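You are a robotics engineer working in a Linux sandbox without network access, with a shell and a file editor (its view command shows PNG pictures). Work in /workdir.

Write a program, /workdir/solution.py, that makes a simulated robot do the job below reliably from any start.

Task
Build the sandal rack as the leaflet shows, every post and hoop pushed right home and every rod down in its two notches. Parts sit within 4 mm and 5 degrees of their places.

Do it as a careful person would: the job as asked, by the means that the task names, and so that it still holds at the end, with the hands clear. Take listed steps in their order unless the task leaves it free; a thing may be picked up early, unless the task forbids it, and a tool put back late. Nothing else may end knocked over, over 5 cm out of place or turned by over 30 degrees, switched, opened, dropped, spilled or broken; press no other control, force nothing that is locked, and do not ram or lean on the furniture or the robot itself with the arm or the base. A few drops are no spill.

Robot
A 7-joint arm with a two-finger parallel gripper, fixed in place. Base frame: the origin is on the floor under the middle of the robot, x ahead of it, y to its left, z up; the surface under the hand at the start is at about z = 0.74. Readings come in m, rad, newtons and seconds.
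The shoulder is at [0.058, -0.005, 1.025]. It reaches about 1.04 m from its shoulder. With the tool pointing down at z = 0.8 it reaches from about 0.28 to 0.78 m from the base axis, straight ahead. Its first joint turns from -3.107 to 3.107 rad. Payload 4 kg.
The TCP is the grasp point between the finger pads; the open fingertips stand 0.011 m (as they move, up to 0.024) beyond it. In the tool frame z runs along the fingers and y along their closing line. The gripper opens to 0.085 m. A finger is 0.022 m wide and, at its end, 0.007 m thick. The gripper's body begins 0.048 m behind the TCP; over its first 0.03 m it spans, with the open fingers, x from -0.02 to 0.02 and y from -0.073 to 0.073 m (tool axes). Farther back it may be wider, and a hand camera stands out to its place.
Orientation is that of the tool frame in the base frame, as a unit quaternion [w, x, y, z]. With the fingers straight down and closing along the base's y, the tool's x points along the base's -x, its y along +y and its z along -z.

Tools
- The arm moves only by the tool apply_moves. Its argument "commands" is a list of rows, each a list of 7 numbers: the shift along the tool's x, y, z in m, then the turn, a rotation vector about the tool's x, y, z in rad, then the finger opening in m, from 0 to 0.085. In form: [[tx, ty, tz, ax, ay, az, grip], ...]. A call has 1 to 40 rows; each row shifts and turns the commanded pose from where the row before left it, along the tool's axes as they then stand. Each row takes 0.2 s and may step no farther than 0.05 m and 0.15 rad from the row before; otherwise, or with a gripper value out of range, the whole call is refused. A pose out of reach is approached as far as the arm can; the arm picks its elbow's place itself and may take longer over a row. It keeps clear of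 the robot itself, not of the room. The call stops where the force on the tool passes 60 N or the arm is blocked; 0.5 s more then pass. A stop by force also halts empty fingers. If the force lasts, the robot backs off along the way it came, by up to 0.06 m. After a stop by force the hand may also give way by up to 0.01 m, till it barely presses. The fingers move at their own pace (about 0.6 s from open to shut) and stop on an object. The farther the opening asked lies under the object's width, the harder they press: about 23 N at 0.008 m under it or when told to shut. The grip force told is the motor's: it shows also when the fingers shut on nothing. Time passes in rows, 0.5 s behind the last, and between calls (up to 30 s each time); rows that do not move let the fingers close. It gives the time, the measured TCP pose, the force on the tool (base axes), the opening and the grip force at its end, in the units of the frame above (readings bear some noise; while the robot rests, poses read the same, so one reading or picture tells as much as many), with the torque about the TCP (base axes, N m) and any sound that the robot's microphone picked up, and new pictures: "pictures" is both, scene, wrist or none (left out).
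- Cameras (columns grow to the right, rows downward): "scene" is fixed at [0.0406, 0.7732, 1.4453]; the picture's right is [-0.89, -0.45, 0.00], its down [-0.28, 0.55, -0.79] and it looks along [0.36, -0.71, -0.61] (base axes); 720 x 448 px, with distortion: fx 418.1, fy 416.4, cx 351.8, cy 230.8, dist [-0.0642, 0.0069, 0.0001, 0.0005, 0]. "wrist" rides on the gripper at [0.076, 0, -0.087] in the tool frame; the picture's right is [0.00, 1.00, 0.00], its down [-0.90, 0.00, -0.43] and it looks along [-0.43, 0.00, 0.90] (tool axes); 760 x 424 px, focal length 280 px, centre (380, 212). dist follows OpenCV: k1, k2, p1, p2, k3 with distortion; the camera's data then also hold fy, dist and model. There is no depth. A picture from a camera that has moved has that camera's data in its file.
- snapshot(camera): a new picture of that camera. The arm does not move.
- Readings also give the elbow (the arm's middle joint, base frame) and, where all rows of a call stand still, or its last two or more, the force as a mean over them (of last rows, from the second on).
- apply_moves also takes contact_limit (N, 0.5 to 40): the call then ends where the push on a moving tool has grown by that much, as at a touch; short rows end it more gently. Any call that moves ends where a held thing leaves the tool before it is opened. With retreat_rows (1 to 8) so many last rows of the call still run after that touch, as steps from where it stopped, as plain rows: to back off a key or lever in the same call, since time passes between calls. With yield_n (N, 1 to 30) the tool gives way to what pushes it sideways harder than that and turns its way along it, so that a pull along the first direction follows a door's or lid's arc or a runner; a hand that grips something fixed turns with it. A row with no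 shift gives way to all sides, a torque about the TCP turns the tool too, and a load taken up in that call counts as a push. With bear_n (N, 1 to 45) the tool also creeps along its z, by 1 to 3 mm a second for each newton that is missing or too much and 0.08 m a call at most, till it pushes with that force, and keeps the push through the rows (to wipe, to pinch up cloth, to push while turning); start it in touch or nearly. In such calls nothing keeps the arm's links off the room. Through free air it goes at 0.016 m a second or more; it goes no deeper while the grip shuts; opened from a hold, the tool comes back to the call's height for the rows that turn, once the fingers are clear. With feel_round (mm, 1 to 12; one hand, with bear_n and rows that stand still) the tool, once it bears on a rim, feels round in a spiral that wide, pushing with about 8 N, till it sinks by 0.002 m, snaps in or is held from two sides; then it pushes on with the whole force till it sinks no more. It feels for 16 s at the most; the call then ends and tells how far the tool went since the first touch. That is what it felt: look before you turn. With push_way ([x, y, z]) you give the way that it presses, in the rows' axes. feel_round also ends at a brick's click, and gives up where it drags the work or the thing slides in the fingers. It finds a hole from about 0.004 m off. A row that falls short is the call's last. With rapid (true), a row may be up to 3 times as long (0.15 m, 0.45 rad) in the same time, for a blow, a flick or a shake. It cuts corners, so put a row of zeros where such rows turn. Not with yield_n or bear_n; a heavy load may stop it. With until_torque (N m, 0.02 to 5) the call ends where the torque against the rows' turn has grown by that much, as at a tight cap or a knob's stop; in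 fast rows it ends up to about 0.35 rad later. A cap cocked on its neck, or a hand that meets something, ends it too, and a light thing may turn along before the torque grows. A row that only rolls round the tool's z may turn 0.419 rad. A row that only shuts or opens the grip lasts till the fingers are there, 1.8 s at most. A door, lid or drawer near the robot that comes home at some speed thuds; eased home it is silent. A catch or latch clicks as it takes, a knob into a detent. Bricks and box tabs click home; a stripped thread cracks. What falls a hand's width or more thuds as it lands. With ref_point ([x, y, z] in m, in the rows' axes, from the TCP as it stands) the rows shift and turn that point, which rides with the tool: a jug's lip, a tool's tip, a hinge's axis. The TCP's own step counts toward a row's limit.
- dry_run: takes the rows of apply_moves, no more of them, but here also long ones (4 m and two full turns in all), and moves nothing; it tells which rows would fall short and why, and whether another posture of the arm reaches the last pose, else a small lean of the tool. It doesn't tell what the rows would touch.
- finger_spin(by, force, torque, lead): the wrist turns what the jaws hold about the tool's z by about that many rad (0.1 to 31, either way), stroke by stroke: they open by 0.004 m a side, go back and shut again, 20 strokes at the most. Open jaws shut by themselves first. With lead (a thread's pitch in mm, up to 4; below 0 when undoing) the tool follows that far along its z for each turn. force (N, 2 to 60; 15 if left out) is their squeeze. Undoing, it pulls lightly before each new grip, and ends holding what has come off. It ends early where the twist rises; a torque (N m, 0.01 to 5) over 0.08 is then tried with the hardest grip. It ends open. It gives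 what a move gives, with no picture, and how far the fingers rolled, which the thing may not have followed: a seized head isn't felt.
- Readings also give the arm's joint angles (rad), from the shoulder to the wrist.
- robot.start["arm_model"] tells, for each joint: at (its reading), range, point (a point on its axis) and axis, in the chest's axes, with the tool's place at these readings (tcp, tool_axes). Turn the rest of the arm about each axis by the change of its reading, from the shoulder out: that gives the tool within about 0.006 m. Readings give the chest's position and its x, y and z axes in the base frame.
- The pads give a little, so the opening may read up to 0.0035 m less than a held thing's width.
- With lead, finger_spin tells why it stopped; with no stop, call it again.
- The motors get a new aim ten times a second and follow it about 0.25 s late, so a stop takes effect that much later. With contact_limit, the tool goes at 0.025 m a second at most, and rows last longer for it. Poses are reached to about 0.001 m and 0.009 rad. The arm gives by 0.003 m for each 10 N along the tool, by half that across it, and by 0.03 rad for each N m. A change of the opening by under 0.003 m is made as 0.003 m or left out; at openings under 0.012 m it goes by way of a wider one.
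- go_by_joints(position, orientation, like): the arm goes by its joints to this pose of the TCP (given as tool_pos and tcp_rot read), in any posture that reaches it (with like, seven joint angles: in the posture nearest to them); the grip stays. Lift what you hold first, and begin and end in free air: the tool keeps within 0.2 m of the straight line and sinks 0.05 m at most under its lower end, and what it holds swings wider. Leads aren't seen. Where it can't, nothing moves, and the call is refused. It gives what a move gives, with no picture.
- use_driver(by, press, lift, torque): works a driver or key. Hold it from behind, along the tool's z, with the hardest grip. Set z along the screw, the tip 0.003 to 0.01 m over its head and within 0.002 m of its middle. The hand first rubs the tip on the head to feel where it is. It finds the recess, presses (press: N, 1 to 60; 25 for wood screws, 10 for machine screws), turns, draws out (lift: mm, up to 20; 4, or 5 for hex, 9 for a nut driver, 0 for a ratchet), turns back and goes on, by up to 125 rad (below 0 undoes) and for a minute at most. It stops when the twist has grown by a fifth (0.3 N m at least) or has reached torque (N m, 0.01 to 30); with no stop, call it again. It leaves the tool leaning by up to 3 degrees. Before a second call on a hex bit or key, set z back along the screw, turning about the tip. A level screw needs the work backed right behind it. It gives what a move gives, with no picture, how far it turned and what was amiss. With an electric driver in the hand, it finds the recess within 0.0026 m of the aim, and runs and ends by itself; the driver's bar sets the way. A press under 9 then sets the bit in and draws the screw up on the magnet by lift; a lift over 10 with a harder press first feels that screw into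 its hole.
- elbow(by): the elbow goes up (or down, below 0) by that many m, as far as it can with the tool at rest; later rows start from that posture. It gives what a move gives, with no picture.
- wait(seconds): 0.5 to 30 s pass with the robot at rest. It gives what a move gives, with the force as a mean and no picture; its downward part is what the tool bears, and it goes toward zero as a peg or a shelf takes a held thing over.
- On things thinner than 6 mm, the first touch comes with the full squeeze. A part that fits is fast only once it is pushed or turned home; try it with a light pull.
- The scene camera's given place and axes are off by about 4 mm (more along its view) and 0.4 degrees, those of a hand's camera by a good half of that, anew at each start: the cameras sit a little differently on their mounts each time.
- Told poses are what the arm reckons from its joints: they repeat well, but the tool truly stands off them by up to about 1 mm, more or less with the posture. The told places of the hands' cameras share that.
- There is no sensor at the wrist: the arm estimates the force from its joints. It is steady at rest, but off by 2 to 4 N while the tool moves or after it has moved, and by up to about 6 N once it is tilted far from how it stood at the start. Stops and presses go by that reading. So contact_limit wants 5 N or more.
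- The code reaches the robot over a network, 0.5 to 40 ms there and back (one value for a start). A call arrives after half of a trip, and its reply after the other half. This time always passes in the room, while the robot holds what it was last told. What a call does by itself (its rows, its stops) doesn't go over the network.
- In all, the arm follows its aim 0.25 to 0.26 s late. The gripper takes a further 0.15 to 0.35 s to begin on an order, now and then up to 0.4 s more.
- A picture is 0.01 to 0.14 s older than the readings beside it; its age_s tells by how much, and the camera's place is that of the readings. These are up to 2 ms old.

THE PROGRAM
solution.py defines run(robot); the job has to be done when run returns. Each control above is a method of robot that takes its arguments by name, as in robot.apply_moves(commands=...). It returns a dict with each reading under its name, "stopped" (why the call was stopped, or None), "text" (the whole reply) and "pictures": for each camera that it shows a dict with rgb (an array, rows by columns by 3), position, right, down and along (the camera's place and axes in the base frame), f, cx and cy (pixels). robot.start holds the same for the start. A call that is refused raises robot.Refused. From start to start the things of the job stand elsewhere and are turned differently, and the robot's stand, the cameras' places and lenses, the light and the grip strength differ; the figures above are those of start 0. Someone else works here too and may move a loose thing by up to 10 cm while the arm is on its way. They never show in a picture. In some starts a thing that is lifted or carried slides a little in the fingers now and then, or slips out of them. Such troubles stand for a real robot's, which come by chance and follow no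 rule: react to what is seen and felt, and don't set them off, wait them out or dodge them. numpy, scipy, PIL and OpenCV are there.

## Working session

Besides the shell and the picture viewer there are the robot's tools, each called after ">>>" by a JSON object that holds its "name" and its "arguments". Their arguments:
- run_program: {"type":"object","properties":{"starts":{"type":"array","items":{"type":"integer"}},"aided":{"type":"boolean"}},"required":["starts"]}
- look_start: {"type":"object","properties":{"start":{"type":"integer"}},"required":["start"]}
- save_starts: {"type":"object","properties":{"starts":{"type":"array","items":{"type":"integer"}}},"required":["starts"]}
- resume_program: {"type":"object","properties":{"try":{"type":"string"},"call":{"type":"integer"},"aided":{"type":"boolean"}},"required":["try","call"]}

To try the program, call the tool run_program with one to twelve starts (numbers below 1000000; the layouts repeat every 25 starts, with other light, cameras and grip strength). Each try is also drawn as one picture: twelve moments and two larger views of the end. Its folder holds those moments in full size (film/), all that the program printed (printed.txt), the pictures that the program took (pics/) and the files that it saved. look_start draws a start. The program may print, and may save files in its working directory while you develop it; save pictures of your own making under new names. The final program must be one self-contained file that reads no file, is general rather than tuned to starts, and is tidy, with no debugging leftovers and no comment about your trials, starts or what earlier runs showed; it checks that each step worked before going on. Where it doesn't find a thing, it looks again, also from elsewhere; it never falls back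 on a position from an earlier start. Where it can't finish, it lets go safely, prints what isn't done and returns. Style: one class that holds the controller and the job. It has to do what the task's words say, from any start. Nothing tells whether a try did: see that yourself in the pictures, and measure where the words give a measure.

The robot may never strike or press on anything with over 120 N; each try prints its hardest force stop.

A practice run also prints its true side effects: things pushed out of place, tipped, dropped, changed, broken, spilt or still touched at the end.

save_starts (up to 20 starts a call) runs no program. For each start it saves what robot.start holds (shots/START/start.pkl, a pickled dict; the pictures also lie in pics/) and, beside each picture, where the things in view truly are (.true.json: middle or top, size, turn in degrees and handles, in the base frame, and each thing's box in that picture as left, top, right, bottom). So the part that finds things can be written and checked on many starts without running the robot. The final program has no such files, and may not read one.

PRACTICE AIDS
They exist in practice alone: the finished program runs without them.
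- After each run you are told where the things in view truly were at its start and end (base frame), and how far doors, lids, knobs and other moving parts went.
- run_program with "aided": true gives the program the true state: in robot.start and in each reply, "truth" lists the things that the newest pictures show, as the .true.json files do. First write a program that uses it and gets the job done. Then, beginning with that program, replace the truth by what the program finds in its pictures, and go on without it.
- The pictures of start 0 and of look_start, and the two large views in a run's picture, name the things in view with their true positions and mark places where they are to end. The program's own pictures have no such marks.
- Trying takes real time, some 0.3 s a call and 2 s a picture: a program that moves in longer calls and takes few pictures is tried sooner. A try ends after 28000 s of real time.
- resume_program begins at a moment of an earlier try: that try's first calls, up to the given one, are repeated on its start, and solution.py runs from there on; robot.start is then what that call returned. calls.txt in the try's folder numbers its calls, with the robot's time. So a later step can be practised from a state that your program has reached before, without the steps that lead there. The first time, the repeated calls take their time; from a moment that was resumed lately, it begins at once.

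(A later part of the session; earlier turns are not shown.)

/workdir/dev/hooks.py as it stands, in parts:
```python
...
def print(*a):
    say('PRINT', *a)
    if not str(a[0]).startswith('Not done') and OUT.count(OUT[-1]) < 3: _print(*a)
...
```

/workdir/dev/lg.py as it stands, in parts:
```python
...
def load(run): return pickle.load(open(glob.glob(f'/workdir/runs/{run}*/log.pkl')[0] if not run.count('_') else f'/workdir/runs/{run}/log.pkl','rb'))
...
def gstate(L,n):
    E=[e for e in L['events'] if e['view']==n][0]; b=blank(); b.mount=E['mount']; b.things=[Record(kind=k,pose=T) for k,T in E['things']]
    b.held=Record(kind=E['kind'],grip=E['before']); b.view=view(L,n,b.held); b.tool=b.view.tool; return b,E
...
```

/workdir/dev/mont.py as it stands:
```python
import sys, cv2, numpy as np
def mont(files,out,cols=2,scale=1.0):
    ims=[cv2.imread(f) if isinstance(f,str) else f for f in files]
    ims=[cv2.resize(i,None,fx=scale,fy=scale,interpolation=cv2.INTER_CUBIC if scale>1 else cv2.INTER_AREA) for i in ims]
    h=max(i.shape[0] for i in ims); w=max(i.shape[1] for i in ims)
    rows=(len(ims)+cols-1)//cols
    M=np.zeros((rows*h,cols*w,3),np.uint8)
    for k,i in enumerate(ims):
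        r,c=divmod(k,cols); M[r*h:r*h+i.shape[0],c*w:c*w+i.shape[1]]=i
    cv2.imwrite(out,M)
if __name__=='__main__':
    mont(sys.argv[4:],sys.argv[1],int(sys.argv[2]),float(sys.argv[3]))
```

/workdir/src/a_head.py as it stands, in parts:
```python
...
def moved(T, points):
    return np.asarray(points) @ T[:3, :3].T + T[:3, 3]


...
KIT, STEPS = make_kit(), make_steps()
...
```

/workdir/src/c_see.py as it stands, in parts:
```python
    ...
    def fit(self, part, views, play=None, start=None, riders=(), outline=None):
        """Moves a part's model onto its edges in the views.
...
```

```bash
cd /workdir/dev; python3 lg.py 019_start0 v45 v46 v47 v48 v49 v50 s=1 c=2 && echo ok; sed -n 540,625p ../runs/019_start0/trace.txt | grep -v "^    fit.*\(rail\|rod\|hoop\|base\)\|settle\|probe.* \(20\|6\) left" | cut -c1-150
```

```text
ok
    fit 252 post [204] [-1.4, 0.6, -1.3, -2.7, -32.7, 0.0] 0.7 75
    probe 405 5 left [-0.2  0.6  6.3] z 1003.9 F [0.1, 0.6, 2.8] stop gap 0.0156
  peck [0.7 1.2 0. ] [18.4] False
    fit 254 post [205] [-1.3, 0.7, -1.3, -3.3, -30.8, 0.0] 0.68 67
    probe 409 5 left [-0.2  0.3  5.6] z 1003.3 F [0.3, 2.5, 3.8] stop gap 0.0156
  peck [-0.7  1.2  0. ] [17.8] False
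    probe 413 5 left [ 0.2  0.3 22.8] z 1003.3 F [-0.9, 1.5, 5.0] stop gap 0.0156
  rim [2.0, -0.0, -0.9, -0.0, 0.0, 0.0]
    fit 256 post [206] [-0.0, 1.5, -0.0, -6.7, -0.2, 0.0] 0.43 -9
    probe 417 5 left [-0.5  0.5  7.6] z 1003.1 F [0.1, 0.8, 2.7] stop gap 0.0156
  peck [-2.8  0.   0. ] [19.7] False
    fit 258 post [207] [-0.1, 0.6, -0.1, -2.3, -1.3, 0.0] 0.7 74
    probe 421 5 left [0.2 0.3 7.7] z 1003.1 F [0.3, 0.9, 2.2] stop gap 0.0156
  peck [-2.4 -1.4  0. ] [19.7] False
    fit 260 post [208] [0.1, -0.4, 0.2, 2.2, 3.7, 0.0] 0.51 14
    probe 429 5 left [-0.7  0.2  7.5] z 1002.9 F [1.8, 1.6, 2.7] stop gap 0.0156
  peck [-1.4 -2.4  0. ] [19.6] False
    fit 262 post [209] [-0.1, -0.9, -0.1, 4.3, -3.3, -0.0] 0.44 -10
    probe 434 5 left [0.6 0.1 6.8] z 1003.0 F [0.7, 1.8, 3.7] stop gap 0.0156
  peck [-0.  -2.8  0. ] [19.5] False
    fit 264 post [210] [0.6, 0.4, 0.6, -2.0, 14.3, 0.0] 0.54 22
    probe 438 5 left [-0.3 -0.1  7.2] z 1002.8 F [1.2, 1.6, 3.3] stop gap 0.0156
  peck [ 1.4 -2.4  0. ] [19.5] False
    fit 266 post [211] [0.2, 1.7, 0.1, -7.9, 3.8, 0.0] 0.58 35
    probe 442 5 left [-0.3  0.5  7.8] z 1003.1 F [-0.7, 0.8, 3.1] stop gap 0.0156
  peck [ 2.4 -1.4  0. ] [19.8] False
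    fit 268 post [212] [0.0, 0.2, -0.0, -0.9, 0.1, -0.0] 0.61 44
    probe 447 5 left [-0.1  0.   7.6] z 1003.2 F [0.8, 0.4, 4.9] stop gap 0.0156
  peck [ 2.8 -0.   0. ] [19.9] False
    probe 450 5 left [-0.8 -0.5 -0.5] z 977.9 F [0.4, -0.4, 1.7]  gap 0.0156
PRINT Setback: no rim was felt under a post.
    fit 281 post [218, 219, 220] [0.1, -0.1, 0.1, -1.6, -2.5, -0.0] 0.76 204
    fit 282 post [218, 219, 220] [-0.1, 0.0, 0.1, -2.0, 1.5, -0.0] 0.86 200
    fit 283 post [218, 219, 220] [-0.1, -0.1, 0.1, 2.0, 1.6, 0.0] 0.9 238
PRINT Setback: the post is held in a way in which it can't be fitted.
  unfold [0.182, -0.108, -0.625, 1.604, -0.117, 1.187, 0.127] [0.899, 0.124, -0.021, 1.117, 0.0, 1.899, -0.002]
    probe 462 10 left [0.8 0.8 0.1] z 839.2 F [1.5, -0.2, 1.7]  gap 0.0156
```

View /workdir/pics/a.png

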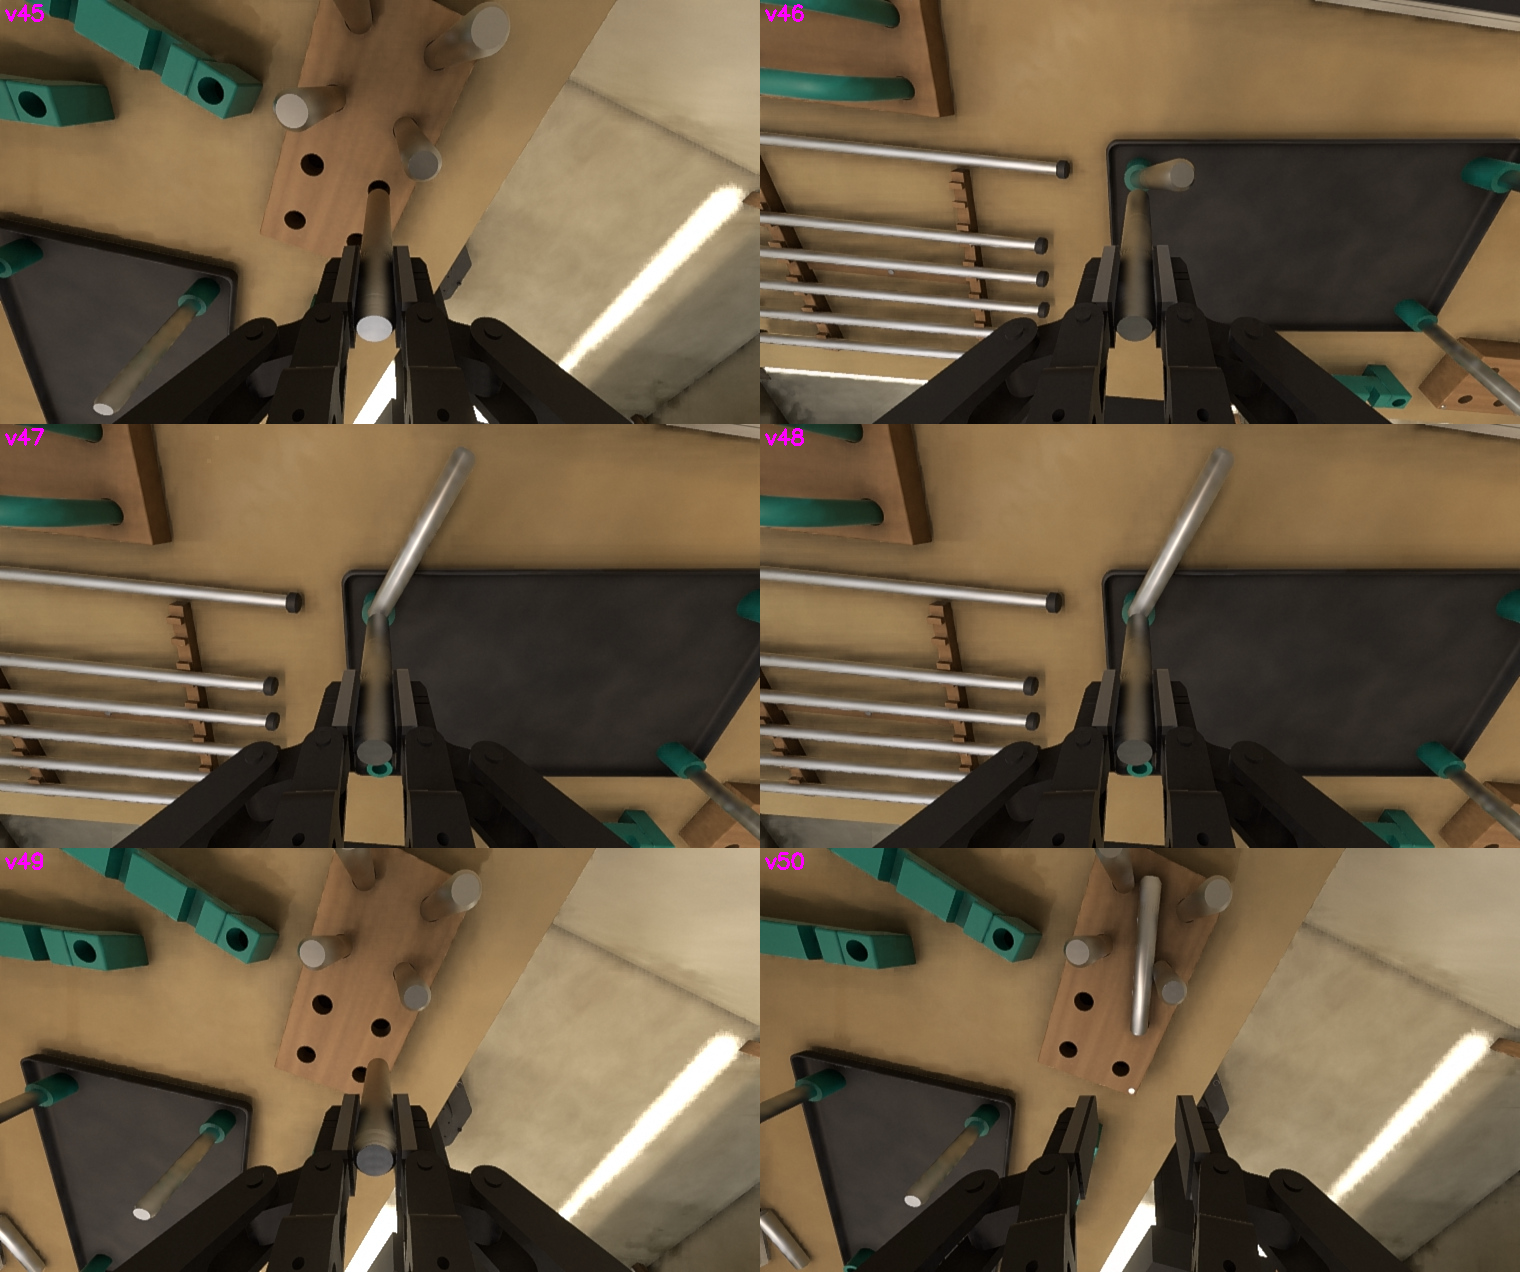

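```bash
cd /workdir; awk '/^SLOT 18/{p=1} p' runs/019_start7/trace.txt | grep -v "^    fit.*\(rail\|rod\|post\)\|probe.* \(20\|6\) left" | cut -c1-170 | head -75
```

```text
SLOT 18 hoop call 353 view 170 t 1102.0
    plan [634.5 400.8 816.5] g 0.5  0.016 cost 2.2 tilt 10 [-0.1  1.1 -0.9]
    probe 355 10 left [-0.4  0.5 -0.4] z 889.2 F [-0.4, 1.2, 1.0]  gap 0.0355
    fit 207 hoop [170] [0.3, -0.0, 0.5, -0.9, -8.3, -1.2] 0.93 255
    fit 208 hoop [8, 170, 170] [0.2, 0.1, 0.3, -2.4, -6.8, -2.0] 0.92 1220
    probe 356 8 left [-0.4  0.2 -0.5] z 820.4 F [-1.3, 0.3, -0.1]  gap 0.0355
    fit 209 hoop [171] [-0.1, 0.1, -0.1, 1.1, -1.3, 0.6] 0.9 304
    probe 358 30 left [ 0.4  0.6 -0.1] z 861.2 F [-0.4, -0.4, -1.9]  gap 0.0156
    fit 210 hoop [172] [0.0, -0.0, -0.0, 2.9, 0.0, -0.0] 0.85 245
    fit 211 base [173] [-0.0, 0.1, 0.0, 0.0, 0.0, 1.0] 0.7 521
    fit 212 base [173, 174] [-0.0, 0.0, 0.0, 0.0, 0.0, -0.3] 0.68 933
    settle 2 [[-0.2, -0.0, -0.3], [-0.6, -0.0, 0.4]]
    probe 365 5 left [ 0.4 -0.3  2.1] z 1082.2 F [0.0, 0.9, 4.3]  gap 0.0156
    grip v 176 [0.8, 0.2, 0.6, 12.3, 28.5, 4.0] feet [[2.8, -1.0, 2.8], [2.7, -0.3, -2.0]] 0.71 154
  peck [0. 0. 0.] [10.5 16.9] False
    probe 369 5 left [ 0.3  0.3 24.6] z 1088.2 F [-0.5, 1.1, -0.1] stop gap 0.0156
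  rim [-0.0, 0.1, -0.4, -0.0, -0.0, 0.0]
    fit 213 base [177] [-0.5, 0.0, 0.0, 0.0, 0.0, -0.5] 0.64 396
    settle 4 [[0.5, 0.0, 0.3], [0.6, 0.0, 0.5]]
    probe 376 5 left [0.1 0.6 6.8] z 1087.4 F [0.2, 0.5, 1.6] stop gap 0.0156
  peck [0. 0. 0.] [19.4 19. ] False
    fit 214 base [180] [-0.0, -0.0, 0.0, 0.0, 0.0, 0.5] 0.63 389
    settle 1 [[0.4, -0.1, 0.2], [0.6, -0.1, -0.2]]
    probe 380 5 left [ 0.2 -0.   7.4] z 1087.6 F [-0.3, 0.5, 0.9] stop gap 0.0156
  peck [-1.4  0.   0. ] [19.6 19.2] False
    fit 215 base [183] [-0.3, -0.1, 0.0, 0.0, 0.0, -0.3] 0.62 355
    settle 3 [[-0.4, -0.5, -0.1], [-0.2, -0.5, -0.5]]
    probe 386 5 left [0.4 0.4 7.7] z 1087.6 F [-0.8, 0.7, 1.0] stop gap 0.0156
  peck [-0.7 -1.2  0. ] [19.7 19.2] False
    fit 216 base [186] [1.2, 0.1, 0.0, 0.0, 0.0, -0.1] 0.58 286
    settle 1 [[0.0, 0.2, -0.8], [0.1, 0.2, -0.6]]
    probe 390 5 left [-0.7 -0.4  3.4] z 1082.9 F [-0.6, 0.7, 0.1] stop gap 0.0156
    grip v 188 [-1.5, -0.0, 0.9, 8.9, 27.4, 1.5] feet [[0.6, -0.8, 3.0], [0.3, -0.5, -1.6]] 0.7 152
  peck [ 0.7 -1.2  0. ] [10.7 17. ] False
    fit 217 base [189] [-0.3, 0.1, 0.0, 0.0, 0.0, -0.5] 0.62 350
    settle 4 [[0.2, -0.4, -0.1], [-0.6, -0.4, 0.7]]
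    probe 397 5 left [0.5 0.1 1.7] z 1083.0 F [-0.2, 0.7, 2.2]  gap 0.0156
    probe 399 12 left [ 0.3  0.1 21.4] z 1082.4 F [0.1, 0.7, 1.4] stop gap 0.0156
  peck [ 1.4 -0.   0. ] [12.8 14. ] False
    fit 218 base [194] [-0.5, 1.0, 0.0, 0.0, 0.0, -5.9] 0.6 336
    settle 2 [[-0.1, -0.2, -0.1], [0.2, -0.2, -0.3]]
    probe 404 5 left [0.5 0.1 2.1] z 1082.9 F [-1.0, -1.4, 3.7]  gap 0.0156
    probe 406 12 left [-0.5 -0.4 21.8] z 1082.8 F [-0.3, -0.8, 0.7] stop gap 0.0156
    grip v 198 [-1.0, -0.0, -0.4, 1.7, 50.3, -4.6] feet [[2.7, 0.2, 3.6], [2.0, -0.5, -5.0]] 0.66 132
  peck [0.7 1.2 0. ] [10.1 18.6] False
    fit 219 base [199] [-0.2, -0.6, 0.0, 0.0, 0.0, 2.9] 0.64 406
    settle 2 [[-0.5, -0.2, 0.9], [0.4, -0.2, 0.5]]
    probe 411 5 left [ 0.2 -0.6  7. ] z 1088.2 F [-0.1, 0.8, -0.1] stop gap 0.0156
  peck [-0.7  1.2  0. ] [20.6 18.9] False
    probe 415 5 left [-0.1 -0.1 24.1] z 1087.6 F [-1.1, 0.4, 0.9] stop gap 0.0156
  rim [-0.1, 0.2, -0.8, 0.0, 0.0, -0.0]
    grip v 202 [0.9, -0.4, -1.8, 14.7, 23.2, -3.7] feet [[2.7, -1.2, -0.2], [2.2, -1.5, -4.1]] 0.72 178
    fit 220 base [202] [0.6, -0.5, 0.0, 0.0, 0.0, 3.9] 0.66 431
    settle 1 [[0.2, 0.4, -0.7], [-0.2, 0.3, 0.1]]
    probe 419 5 left [-0.4  0.8  9.5] z 1087.2 F [-0.7, 0.3, 0.6] stop gap 0.0156
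    grip v 204 [0.1, 0.2, 2.6, 7.6, -27.2, 2.5] feet [[-2.0, -0.6, 0.4], [-1.5, -0.0, 5.0]] 0.69 150
  peck [-2.8  0.   0. ] [20.3 17. ] False
    fit 221 base [205] [0.9, -0.2, 0.0, 0.0, 0.0, 0.8] 0.67 442
    settle 2 [[-0.1, -0.0, -0.1], [-0.0, -0.0, 0.3]]
    probe 424 5 left [0.1 0.2 6.3] z 1086.9 F [-0.1, 0.8, 1.6] stop gap 0.0156
  peck [-2.4 -1.4  0. ] [18.6 18.2] False
    fit 222 base [208] [-0.1, 0.2, 0.0, 0.0, 0.0, 0.6] 0.65 415
    settle 1 [[0.1, -0.0, 0.3], [0.3, -0.0, 0.5]]
    probe 428 5 left [0.  0.7 2.4] z 1083.3 F [-0.8, -0.9, 4.3]  gap 0.0156
    probe 430 12 left [ 0.5  0.1 20.9] z 1081.4 F [-0.5, -0.4, 2.2] stop gap 0.0156
  peck [-1.4 -2.4  0. ] [12.2 13.6] False
    fit 223 base [213] [-1.2, 0.9, 0.0, 0.0, 0.0, -5.2] 0.61 342
    settle 1 [[0.4, -0.3, -0.3], [0.2, -0.3, -0.1]]
    probe 434 5 left [-0.2  0.4  1.8] z 1082.1 F [-0.5, 0.0, 2.4]  gap 0.0156
    probe 436 12 left [ 0.1 -0.7 21.4] z 1081.9 F [0.1, 0.1, 0.2] stop gap 0.0156
  peck [-0.  -2.8  0. ] [13.  13.7] False
    grip v 218 [-0.6, 0.1, 0.7, 7.3, 29.2, -0.1] feet [[1.6, -0.4, 2.8], [1.0, -0.3, -2.1]] 0.64 116
    fit 224 base [218] [0.4, -0.5, 0.0, 0.0, 0.0, 2.8] 0.6 338
    settle 1 [[0.2, -0.3, 0.3], [-0.1, -0.3, 0.3]]
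    probe 439 5 left [ 0.7 -0.2  0.5] z 1081.8 F [-1.4, 0.5, 3.8]  gap 0.0156
```

```bash
cd /workdir; awk '/^SLOT 18/{p=1} p' runs/019_start1/trace.txt | grep -v "^    fit.*\(rail\|rod\|post\|base\)\|probe.* \(20\|6\|10\) left" | cut -c1-150 | head -70; grep -n -B3 -A3 "fell short" runs/019_start1/trace.txt | cut -c1-260
```

```text
SLOT 18 hoop call 398 view 198 t 1251.2
    plan [585.1 351.2 816.6] g 0  0.016 cost 1.6 tilt 1 [-0.   1.1 -1. ]
    fit 235 hoop [198] [-0.0, -0.6, -0.3, -0.5, 6.4, 1.1] 0.96 316
    fit 236 hoop [174, 198, 198] [0.0, -0.5, -0.0, 1.9, 9.8, 0.8] 0.92 1366
    probe 401 8 left [ 0.1 -0.4 -0.2] z 820.4 F [-0.4, 1.1, 1.0]  gap 0.0365
    fit 237 hoop [199] [0.1, 0.1, 0.4, 1.6, 1.5, -0.5] 0.94 382
    probe 403 30 left [ 0.  -0.1 -0.2] z 860.5 F [-0.1, -0.7, -2.0]  gap 0.0157
    fit 238 hoop [200] [0.0, -0.0, -0.0, 4.9, -0.0, -0.0] 0.86 289
    settle 5 [[0.1, 0.3, -0.9], [-0.1, -1.1, -0.1]]
    probe 412 5 left [ 0.1 -0.1  0.3] z 1079.3 F [-0.3, 1.7, 0.4]  gap 0.0157
    probe 414 12 left [ 0.2 -0.5  7.7] z 1067.1 F [0.9, -0.6, 2.4] stop gap 0.0157
    grip v 205 [0.5, -0.1, 3.2, 1.4, -53.6, -0.4] feet [[-3.1, -0.1, -1.5], [-3.4, -0.2, 7.6]] 0.75 188
  peck [0. 0. 0.] [ 1.  -7.9] True
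    fit 242 hoop [206, 207] [-0.4, -1.2, 2.0, 7.3, -18.3, -11.9] 0.66 207
    fit 243 hoop [206, 207] [-0.4, -1.2, -7.9, 8.4, -18.0, -11.8] 0.66 203
    fit 244 hoop [206, 207] [0.6, 0.5, -0.5, 20.7, -0.0, 12.8] 0.24 -333
  inspect [1.3 2.9]
    TRUE rack base [0.482, -0.064, 0.755] -97.0 0 [0.74, 0.771]
    probe 421 35 left [ 0.9 -0.4 27.5] z 1093.8 F [0.3, 0.4, 3.4] stop gap 0.0
    probe 425 35 left [ 1.7 -1.  24.4] z 1092.6 F [-0.1, 1.2, 36.3]  gap 0.0
PRINT Setback: the arm fell short (None).
    fit 246 hoop [217, 218, 219] [0.1, 0.1, -0.6, 0.4, 5.1, 1.0] 0.88 987
    fit 247 hoop [217, 218, 219] [-0.4, 1.0, -2.0, -21.7, 16.3, 5.2] 0.68 219
SLOT 18 hoop call 434 view 220 t 1354.7
    plan [ 463.2 -222.8 1063.3] g 0  0.016 cost 1.0 tilt 1 [-0.   1.4 -0.4]
    fit 254 hoop [220] [0.5, 1.5, 0.4, -3.9, 0.4, 16.1] 0.61 76
    fit 255 hoop [219, 220, 220] [-0.2, -0.2, 0.0, -8.5, 0.4, -3.4] 0.62 339
    probe 436 8 left [ 1.4  1.  -0.6] z 1066.9 F [-0.4, -0.3, 1.7]  gap 0.0365
    fit 256 hoop [221] [-1.2, 0.3, -0.6, 0.5, 1.0, 0.7] 0.71 179
    probe 438 30 left [ 0.3 -0.1  0.2] z 1107.1 F [-0.5, -0.4, -2.3]  gap 0.0157
    fit 257 hoop [222] [0.0, -0.1, -0.0, 5.1, 0.0, -0.0] 0.78 224
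    settle 2 [[-0.2, -0.0, 0.3], [-0.1, 0.4, -0.1]]
    probe 444 5 left [ 0.4 -0.7  0. ] z 1079.0 F [-1.7, 0.8, 1.8]  gap 0.0157
    probe 446 12 left [ 1.2 -0.7  7.9] z 1066.8 F [0.7, 1.7, 12.9]  gap 0.0157
    grip v 227 [-0.7, 0.0, 1.6, 0.1, -23.2, 0.7] feet [[-2.3, -0.0, -0.4], [-2.3, 0.1, 3.6]] 0.72 174
  peck [0. 0. 0.] [-0.2 -3.3] True
    fit 261 hoop [228, 229] [0.7, 0.8, -0.3, 37.7, 4.3, 17.0] 0.59 116
    fit 262 hoop [228, 229] [0.5, 0.9, -9.7, -4.8, -0.4, 10.4] 0.58 111
    fit 263 hoop [228, 229] [1.8, 1.0, -9.5, 36.4, -6.5, 3.6] 0.37 -161
  inspect [0.9 0.2]
    TRUE rack base [0.482, -0.064, 0.755] -97.0 0 [0.74, 0.771]
SLOT 19 hoop call 449 view 230 t 1395.7
    plan [635.  351.1 816.1] g 0  0.016 cost 0.7 tilt 0 [-0.   1.3 -1. ]
    fit 264 hoop [230] [0.3, -0.7, 0.3, -1.3, 0.7, 0.1] 0.97 320
    fit 265 hoop [219, 230, 230] [0.3, -0.4, 0.3, -3.8, 4.1, -1.2] 0.91 1647
    probe 452 8 left [-0.3  0.5  0.1] z 820.6 F [-1.2, 0.8, 2.4]  gap 0.036
    fit 266 hoop [231] [-0.0, 0.1, 0.4, 2.1, -2.4, 0.6] 0.94 385
    probe 454 30 left [ 0.7 -0.   0.3] z 860.8 F [-1.2, 0.8, -0.8]  gap 0.0157
    fit 267 hoop [232] [0.0, 0.0, -0.0, 0.3, -0.0, 0.0] 0.85 285
    settle 1 [[0.1, -0.2, 0.2], [0.1, -0.4, 0.6]]
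    probe 460 5 left [ 0.6  0.2 -0.4] z 1079.4 F [0.8, -0.3, 0.7]  gap 0.0157
    probe 461 12 left [ 0.6 -0.   7.5] z 1067.0 F [0.0, -0.6, 11.1]  gap 0.0157
  peck [0. 0. 0.] [-0.6 -0.3] True
    fit 271 hoop [237, 238] [1.5, 0.6, 3.0, 44.9, -11.3, 18.0] 0.67 221
    fit 272 hoop [237, 238] [1.3, 0.6, -7.0, 40.8, -14.3, 17.7] 0.67 214
    fit 273 hoop [237, 238] [1.6, 0.6, -14.7, -0.8, -22.5, 12.5] 0.6 131
  inspect [1.4 3.3]
    TRUE rack base [0.482, -0.064, 0.755] -97.0 0 [0.74, 0.771]
    probe 468 35 left [ 1.7  0.4 25.8] z 1093.6 F [-0.1, -0.7, 3.2] stop gap 0.0
    probe 473 35 left [ 2.7  0.3 25.4] z 1093.9 F [-0.5, -0.6, 2.6] stop gap 0.0
    fit 275 hoop [242, 243] [-0.1, -0.4, 0.6, -6.6, -8.7, 10.2] 0.59 109
    fit 276 hoop [242, 243] [-0.1, -0.2, -9.1, 7.2, -12.3, 12.3] 0.62 134
    fit 277 hoop [242, 243] [4.5, 1.1, -10.4, 38.8, -1.7, 5.0] 0.38 -71
  inspect [0.4 1.6]
    TRUE rack base [0.482, -0.064, 0.755] -97.0 0 [0.74, 0.771]
    fit 279 hoop [249, 250, 251] [0.1, -0.5, -0.2, 32.1, -9.6, -0.2] 0.62 155
    fit 280 hoop [249, 250, 251] [0.1, -0.6, -0.0, -7.6, -4.5, 6.9] 0.65 172
PRINT The rack is built.
PRINT filled 20 calls 484 views 252 real 1279 cpu 163 po0.6/1.9 po0.2/1.1 po0.3/1.0 po0.3/0.2 ra0.7/0.2 ra0.2/0.4 ro1.6/1.1 ro2.4/1.2 ro2.9/1.6 po0.6/
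571-    probe 421 35 left [ 0.9 -0.4 27.5] z 1093.8 F [0.3, 0.4, 3.4] stop gap 0.0
572-    probe 424 10 left [ 0.  -0.5  0.1] z 1108.3 F [-0.1, -0.4, 2.2]  gap 0.0
573-    probe 425 35 left [ 1.7 -1.  24.4] z 1092.6 F [-0.1, 1.2, 36.3]  gap 0.0
574:PRINT Setback: the arm fell short (None).
575-    fit 245 base [217, 218, 219] [-0.4, 0.2, 0.0, 0.0, 0.0, -0.5] 0.65 1772
576-    fit 246 hoop [217, 218, 219] [0.1, 0.1, -0.6, 0.4, 5.1, 1.0] 0.88 987
577-    fit 247 hoop [217, 218, 219] [-0.4, 1.0, -2.0, -21.7, 16.3, 5.2] 0.68 219
```

```bash
cd /workdir/dev; cat off.py; python3 lg.py 019_start7 g174 f212 g176 v179 s=1.3 c=2 && echo ok
```

```text
import sys,pickle,time,json
sys.path.insert(0,'/workdir/dev')
from mont import mont
import glob
exec(''.join(open(f).read() for f in sorted(glob.glob('/workdir/src/[a-y]_*.py'))))
np.set_printoptions(suppress=True,precision=2,linewidth=170)
CAMT=np.eye(4); CAMT[:3,3]=[0.0757,0,-0.0872]; CAMT[:3,:3]=Rotation.from_matrix(np.array([[0,1,0],[-0.9027,0,-0.4303],[-0.4303,0,0.9027]]).T).as_matrix()
def mkview(w,gap=0.085,held=None):
    T=np.eye(4); T[:3,:3]=Rotation.from_matrix(np.array([w['right'],w['down'],w['along']]).T).as_matrix(); T[:3,3]=w['position']
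    im=cv2.GaussianBlur(w['rgb'].astype(np.float32),(0,0),0.7)
    return Record(told=T,tool=T@inv(CAMT),image=im,level=float(np.median(im)),f=w['f'],centre=np.array([w['cx'],w['cy']])-0.5,size=np.array(im.shape[1::-1]),gap=gap,held=held)
def blank():
    b=RackBuilder.__new__(RackBuilder); b.mount=np.eye(4); b.things=[]; b.held=None; b.random=np.random.default_rng(0); b.table=0.74; b.bench=Record(kind='rod cradle',pose=pose((.36,-.47,.74))); b.missed=[]; b.slots=[]; b.last_seen={}; return b
def draw(b,parts,view,scale=2,held=False,crop=None):
    im=cv2.resize(np.clip(view.image*min(2,120/view.level),0,255).astype(np.uint8)[:,:,::-1],None,fx=scale,fy=scale,interpolation=cv2.INTER_CUBIC); A=[]
    for part,T in parts:
        e=b.edge_profiles(part,view.tool@T if held else T,view,3)
        if not e: continue
        o,w=b.nearest_edges(e.strength); A.append(e.spots)
        for s,oo,ww in zip(e.spots,o,w): cv2.circle(im,tuple(np.round((s+0.5)*scale-0.5).astype(int).tolist()),1,(0,255,255) if ww>0.25 and abs(oo)<1 else (0,0,255),-1)
    if crop and A:
        c=(np.vstack(A).mean(0)*scale).astype(int); x=np.clip(c[0]-crop[0]//2,0,im.shape[1]-crop[0]); y=np.clip(c[1]-crop[1]//2,0,im.shape[0]-crop[1]); im=im[y:y+crop[1],x:x+crop[0]]
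    return im
def truepose(t):
    k={'rack base':'base','short post':'post','side rail':'rail','shelf rod':'rod','end hoop':'hoop'}[t['name']]
    c=np.array(t['centre'],float); yaw=np.radians(t['yaw']+(90 if k in('rail','hoop') else 0))
    if k=='base': c[2]=0.74
    if k=='hoop': c[2]=t['foot_top_z'][1]-0.008
    return k,(pose(c)@UPRIGHT if k=='post' else pose(c,(0,0,yaw)))
ok
```

View /workdir/pics/a.png

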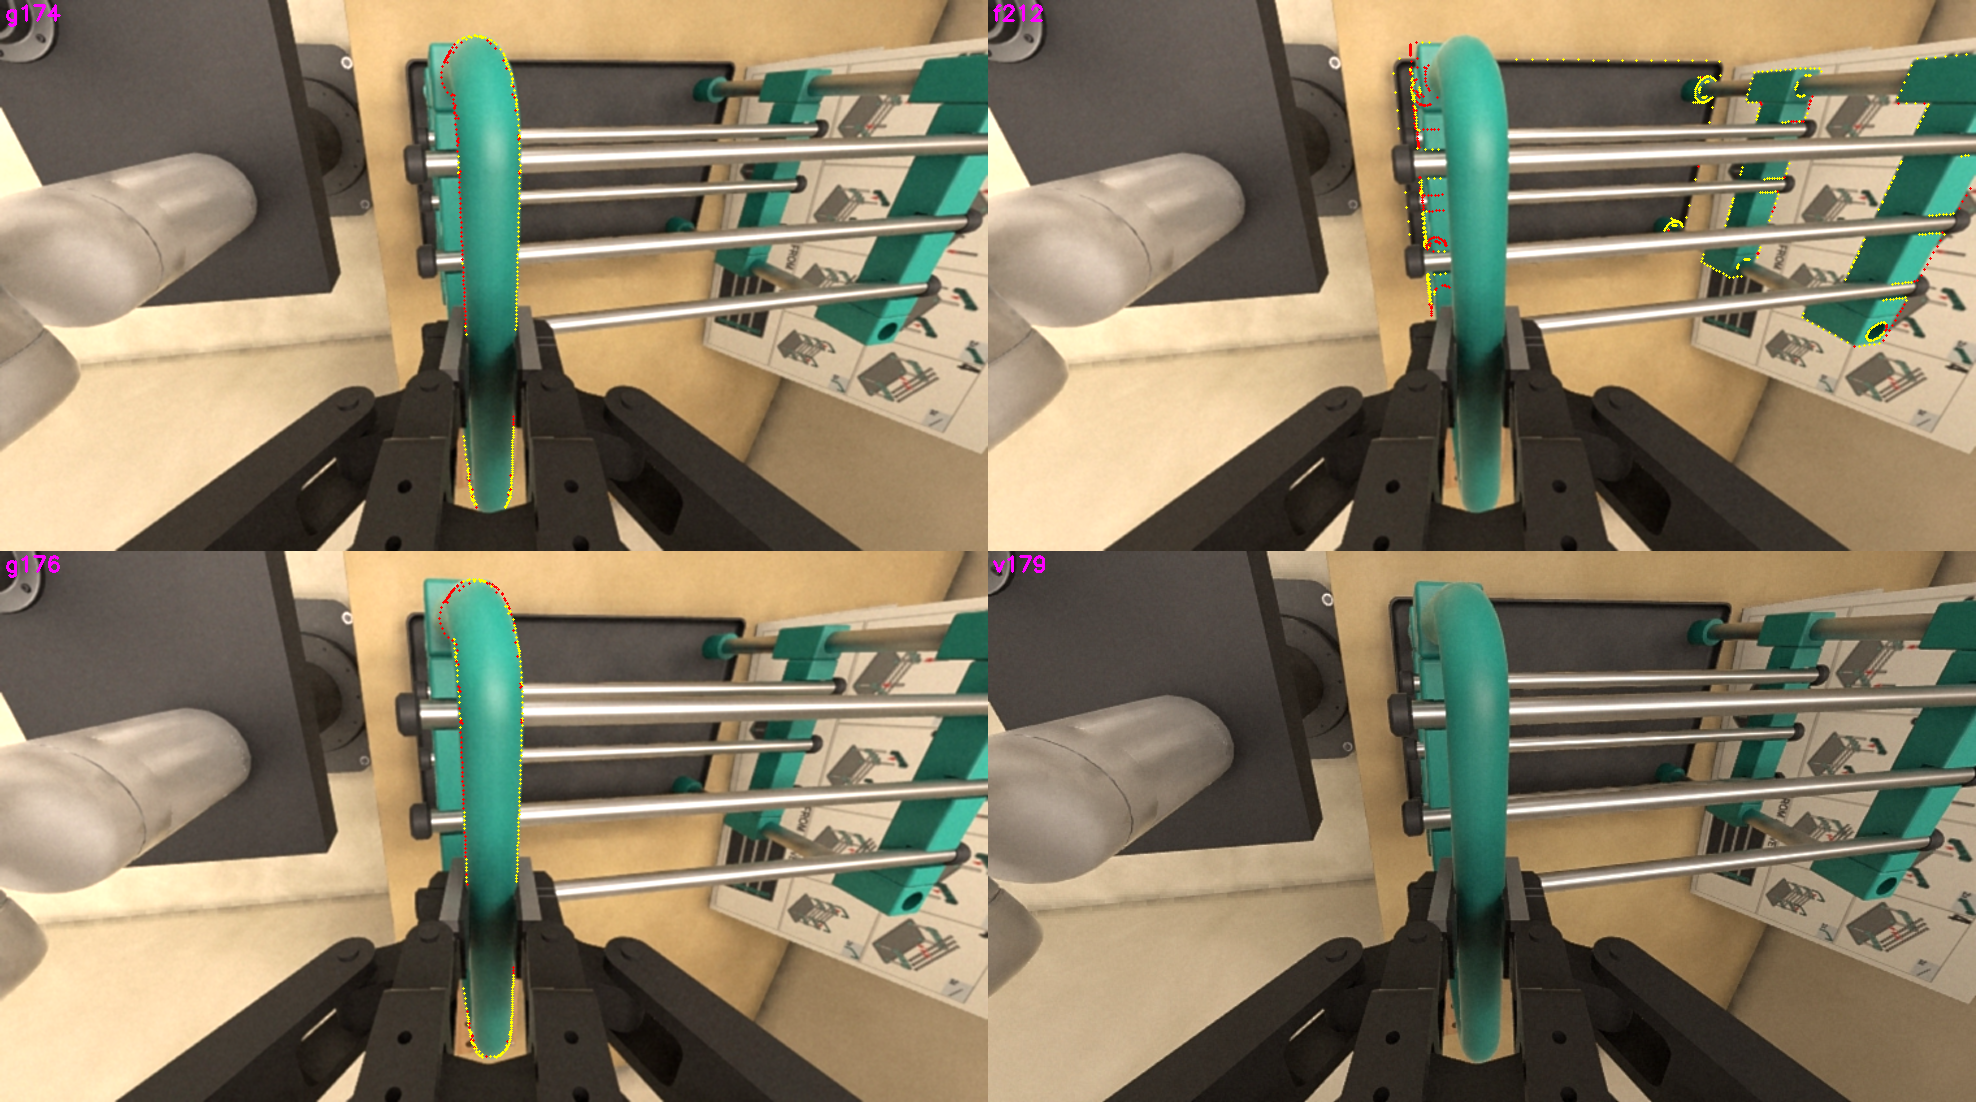

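```bash
cd /workdir/dev; cat > t29.py <<'E'
from lg import *
for run in sys.argv[1:]:
    L=load(run)
    ev=[e for e in L['events'] if e['what']=='grip' and e['kind']=='hoop']
    print(run)
    for e in ev[:14]:
        b,E=gstate(L,e['view']); f=KIT['hoop'].feet
        ms=[b.fit(b.held,[b.view],(0.002,0.001,0.002,0.03,0.04,0.015),E['before']) for _ in range(3)]
        m=max(ms,key=lambda m:m.evidence)
        print(e['view'],'z',round(b.tool[2,3]*1e3),'used',(moved(E['before'],f)*1e3).round(1).tolist(),'free',(moved(m.pose,f)*1e3).round(1).tolist(),round(m.share,2))
E
python3 t29.py 019_start7 019_start4 019_start15
```

```text
019_start7
172 z 861 used [[-85.0, -12.1, 73.7], [85.0, -12.1, 73.3]] free [[-84.7, -11.5, 74.2], [85.3, -12.0, 72.9]] 0.88
173 z 1134 used [[-85.0, -12.3, 73.7], [85.0, -12.3, 73.3]] free [[-84.9, -12.1, 74.0], [85.1, -12.3, 74.5]] 0.76
174 z 1100 used [[-85.0, -12.3, 73.7], [85.0, -12.3, 73.3]] free [[-85.1, -12.2, 73.7], [84.9, -12.2, 75.0]] 0.7
176 z 1082 used [[-85.0, -12.3, 73.7], [85.0, -12.3, 73.3]] free [[-82.2, -14.4, 76.3], [87.8, -13.7, 71.4]] 0.72
177 z 1096 used [[-82.2, -13.2, 76.1], [87.7, -12.5, 70.9]] free [[-82.7, -14.1, 75.7], [87.2, -14.2, 70.0]] 0.76
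179 z 1087 used [[-82.2, -13.2, 76.1], [87.7, -12.5, 70.9]] free [[-83.5, -14.3, 74.8], [86.5, -14.2, 73.0]] 0.72
180 z 1097 used [[-82.2, -13.2, 76.1], [87.7, -12.5, 70.9]] free [[-83.5, -14.0, 74.8], [86.5, -14.0, 72.3]] 0.72
182 z 1088 used [[-82.2, -13.2, 76.1], [87.7, -12.5, 70.9]] free [[-83.2, -14.2, 74.5], [86.8, -14.1, 72.3]] 0.68
183 z 1097 used [[-82.2, -13.2, 76.1], [87.7, -12.5, 70.9]] free [[-83.5, -13.9, 74.8], [86.5, -13.8, 72.3]] 0.73
185 z 1088 used [[-82.2, -13.2, 76.1], [87.7, -12.5, 70.9]] free [[-84.3, -14.1, 75.2], [85.7, -13.7, 72.9]] 0.75
186 z 1097 used [[-82.2, -13.2, 76.1], [87.7, -12.5, 70.9]] free [[-82.7, -14.3, 74.5], [87.2, -14.2, 71.5]] 0.66
188 z 1083 used [[-82.2, -13.2, 76.1], [87.7, -12.5, 70.9]] free [[-81.6, -15.4, 78.6], [88.1, -14.3, 69.3]] 0.71
189 z 1100 used [[-81.6, -14.0, 79.2], [88.1, -13.0, 69.3]] free [[-80.2, -16.2, 78.2], [89.4, -15.5, 66.9]] 0.71
191 z 1083 used [[-81.6, -14.0, 79.2], [88.1, -13.0, 69.3]] free [[-80.0, -16.4, 80.1], [89.5, -15.5, 67.3]] 0.69
019_start4
162 z 861 used [[-87.0, -12.0, 72.4], [83.0, -12.0, 73.2]] free [[-86.2, -12.0, 71.9], [83.8, -11.9, 72.1]] 0.89
163 z 1133 used [[-87.0, -12.2, 72.3], [83.0, -12.2, 73.1]] free [[-86.4, -12.2, 71.8], [83.5, -12.3, 73.4]] 0.82
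164 z 1099 used [[-87.0, -12.2, 72.3], [83.0, -12.2, 73.1]] free [[-86.5, -12.1, 71.8], [83.5, -12.2, 73.6]] 0.76
165 z 1079 used [[-87.0, -12.2, 72.3], [83.0, -12.2, 73.1]] free [[-86.6, -12.0, 71.7], [83.3, -12.1, 73.9]] 0.78
167 z 1067 used [[-87.0, -12.2, 72.3], [83.0, -12.2, 73.1]] free [[-86.6, -11.9, 71.0], [83.3, -12.1, 74.4]] 0.78
172 z 864 used [[-95.1, -12.3, 57.6], [71.1, -12.3, 93.0]] free [[-94.6, -13.3, 57.9], [71.7, -13.1, 92.9]] 0.81
173 z 1136 used [[-95.1, -11.9, 57.6], [71.1, -11.7, 93.1]] free [[-94.6, -14.1, 57.0], [71.1, -13.9, 95.1]] 0.77
174 z 1104 used [[-95.1, -11.9, 57.6], [71.1, -11.7, 93.1]] free [[-94.7, -14.0, 57.0], [71.1, -13.8, 94.7]] 0.72
175 z 1083 used [[-95.1, -11.9, 57.6], [71.1, -11.7, 93.1]] free [[-94.7, -13.7, 56.7], [70.8, -13.5, 95.5]] 0.74
177 z 1071 used [[-95.1, -11.9, 57.6], [71.1, -11.7, 93.1]] free [[-95.1, -13.5, 56.3], [70.3, -13.1, 95.9]] 0.72
019_start15
163 z 861 used [[-86.3, -12.1, 72.8], [83.7, -12.1, 73.0]] free [[-85.4, -13.1, 73.3], [84.6, -12.0, 71.8]] 0.88
164 z 1133 used [[-86.3, -12.7, 72.6], [83.7, -12.7, 72.8]] free [[-86.0, -13.8, 72.5], [84.0, -13.3, 74.5]] 0.82
165 z 1098 used [[-86.3, -12.7, 72.6], [83.7, -12.7, 72.8]] free [[-86.0, -12.9, 72.8], [84.0, -12.3, 73.8]] 0.74
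166 z 1079 used [[-86.3, -12.7, 72.6], [83.7, -12.7, 72.8]] free [[-86.2, -12.5, 72.8], [83.8, -12.2, 74.5]] 0.76
168 z 1068 used [[-86.3, -12.7, 72.6], [83.7, -12.7, 72.8]] free [[-86.6, -12.6, 71.9], [83.4, -12.5, 74.9]] 0.72
173 z 862 used [[-86.0, -12.3, 73.3], [84.0, -12.3, 74.1]] free [[-85.0, -11.9, 73.5], [85.0, -11.3, 73.8]] 0.88
174 z 1133 used [[-86.0, -12.4, 73.2], [84.0, -12.4, 74.0]] free [[-85.4, -12.4, 72.9], [84.6, -12.1, 75.2]] 0.77
175 z 1100 used [[-86.0, -12.4, 73.2], [84.0, -12.4, 74.0]] free [[-85.6, -12.7, 72.6], [84.4, -12.4, 76.4]] 0.77
176 z 1082 used [[-85.9, -12.9, 71.9], [83.9, -12.7, 78.4]] free [[-85.8, -12.4, 72.3], [84.2, -12.2, 77.2]] 0.76
177 z 1068 used [[-85.9, -12.9, 71.9], [83.9, -12.7, 78.4]] free [[-88.2, -12.9, 68.6], [81.4, -12.9, 80.5]] 0.79
```

```bash
cd /workdir; python3 - <<'E'
import glob,re,collections
st=collections.defaultdict(list)
for f in sorted(glob.glob('runs/01[4-9]*/trace.txt')):
    l=[x for x in open(f) if x.startswith('PRINT filled')]
    if not l: continue
    for k,a,p,n in re.findall(r'(po|ra|ro|ho)([\d.inf]+)/(-?[\d.inf]+)(?:\[(\d+)\])?',l[0]):
        st[k].append((float(a),float(p),int(n or 0),f[5:17]))
import numpy as np
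for k,v in st.items():
    a=np.array([x[:3] for x in v]); ok=np.isfinite(a).all(1)
    print(k,len(v),'aside',np.percentile(a[ok,0],[50,90,99]).round(1),'proud',np.percentile(a[ok,1],[1,10,50,90,99]).round(1),'pecks',[(x[2],x[3]) for x in v if x[2]])
E
grep -n -B14 -A14 "inspect \[ 4\. *11" runs/019_start11/trace.txt | grep -v TRUE.rack | cut -c1-140
```

```text
po 175 aside [0.3 0.8 1.3] proud [-1.  -0.5  0.3  1.2  2.2] pecks [(3, '014_start1/t'), (1, '014_start1/t'), (1, '014_start13/'), (1, '014_start13/'), (20, '018_start11/'), (1, '018_start11/'), (1, '018_start12/'), (1, '018_start6/t'), (1, '019_start0/t'), (30, '019_start0/t'), (1, '019_start12/')]
ra 75 aside [0.4 0.7 0.9] proud [-0.6 -0.3 -0.1  0.3  0.6] pecks [(5, '014_start8/t'), (2, '019_start1/t'), (1, '019_start11/'), (1, '019_start11/'), (1, '019_start19/')]
ro 100 aside [1.6 2.8 3.3] proud [-1.3 -0.8  0.5  1.7  4.2] pecks []
ho 18 aside [0.8 1.5 1.8] proud [-1.1 -0.6  0.6  2.5  3.2] pecks [(41, '019_start7/t')]
394-  peck [0. 0. 0.] [0.] True
395-    fit 173 base [137, 138] [0.1, -0.1, 0.0, 0.0, 0.0, -0.8] 0.73 653
396-    fit 174 post [137, 138] [-0.2, -0.1, 2.6, -1.8, 4.2, 0.0] 0.87 198
397-    fit 175 post [137, 138] [-0.2, -0.1, -6.7, -1.9, 6.8, -0.0] 0.86 197
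398-    fit 176 post [137, 138] [-0.1, -0.0, -1.1, -0.6, 7.5, 0.0] 0.52 16
399-  inspect [0.1 2.6]
401-    TRUE short post [0.32, -0.002, 0.929] -26.0 0 [0.869, 0.989]
402-    probe 279 10 left [-0.4 -0.6  0.5] z 1028.3 F [1.2, -1.2, 0.2]  gap 0.0
403-    probe 281 35 left [ 1.1 -0.7  0.8] z 988.6 F [3.2, -3.8, 1.3]  gap 0.0
404-    fit 177 base [140, 141] [0.1, -0.1, 0.0, 0.0, 0.0, -0.9] 0.73 556
405-    fit 178 post [140, 141] [-0.2, 0.3, 1.0, 3.8, 0.9, 0.0] 0.74 106
406-    fit 179 post [140, 141] [-0.2, 0.6, -3.9, -20.1, -0.3, 0.0] 0.77 119
407-    fit 180 post [140, 141] [-0.2, 1.5, -8.0, -40.5, -1.7, 0.0] 0.78 133
408:  inspect [ 4.  11.9]
410-    TRUE short post [0.32, -0.002, 0.929] -24.0 0 [0.869, 0.989]
411-PRINT Setback: a post does not sit right.
412-    fit 181 base [147, 148, 149] [-0.1, -0.3, 0.0, 0.0, 0.0, 0.2] 0.68 976
413-    fit 182 hoop [147, 148, 149] [-0.1, -0.3, -0.0, -0.1, -0.9, -0.9] 0.89 914
414-    fit 183 hoop [147, 148, 149] [-0.1, 0.1, 0.0, -0.7, -5.4, -0.3] 0.9 977
415-    fit 184 rail [147, 148, 149] [-0.2, -0.1, -0.2, -2.1, 1.3, -0.8] 0.92 897
416-    fit 185 rail [147, 148, 149] [-0.2, -0.4, -0.1, -0.1, 0.6, 2.3] 0.91 499
417-    fit 186 rod [147, 148, 149] [-0.2, -0.5, 0.4, 6.1, 0.0, -2.2] 0.82 223
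418-    fit 187 rod [147, 148, 149] [-0.2, -0.6, 0.2, 10.8, -0.0, -3.2] 0.83 196
419-    fit 188 rod [147, 148, 149] [-0.5, 0.1, -0.1, 10.1, -1.8, -1.6] 0.85 268
420-    fit 189 rod [147, 148, 149] [0.7, 1.0, 0.6, 4.4, -0.2, -0.2] 0.53 45
421-    fit 190 rod [147, 148, 149] [1.0, -0.2, 0.3, 7.4, -0.4, -1.2] 0.64 93
422-    fit 191 rod [147, 148, 149] [1.4, -0.4, 0.8, 11.6, -0.6, -6.3] 0.66 92
```

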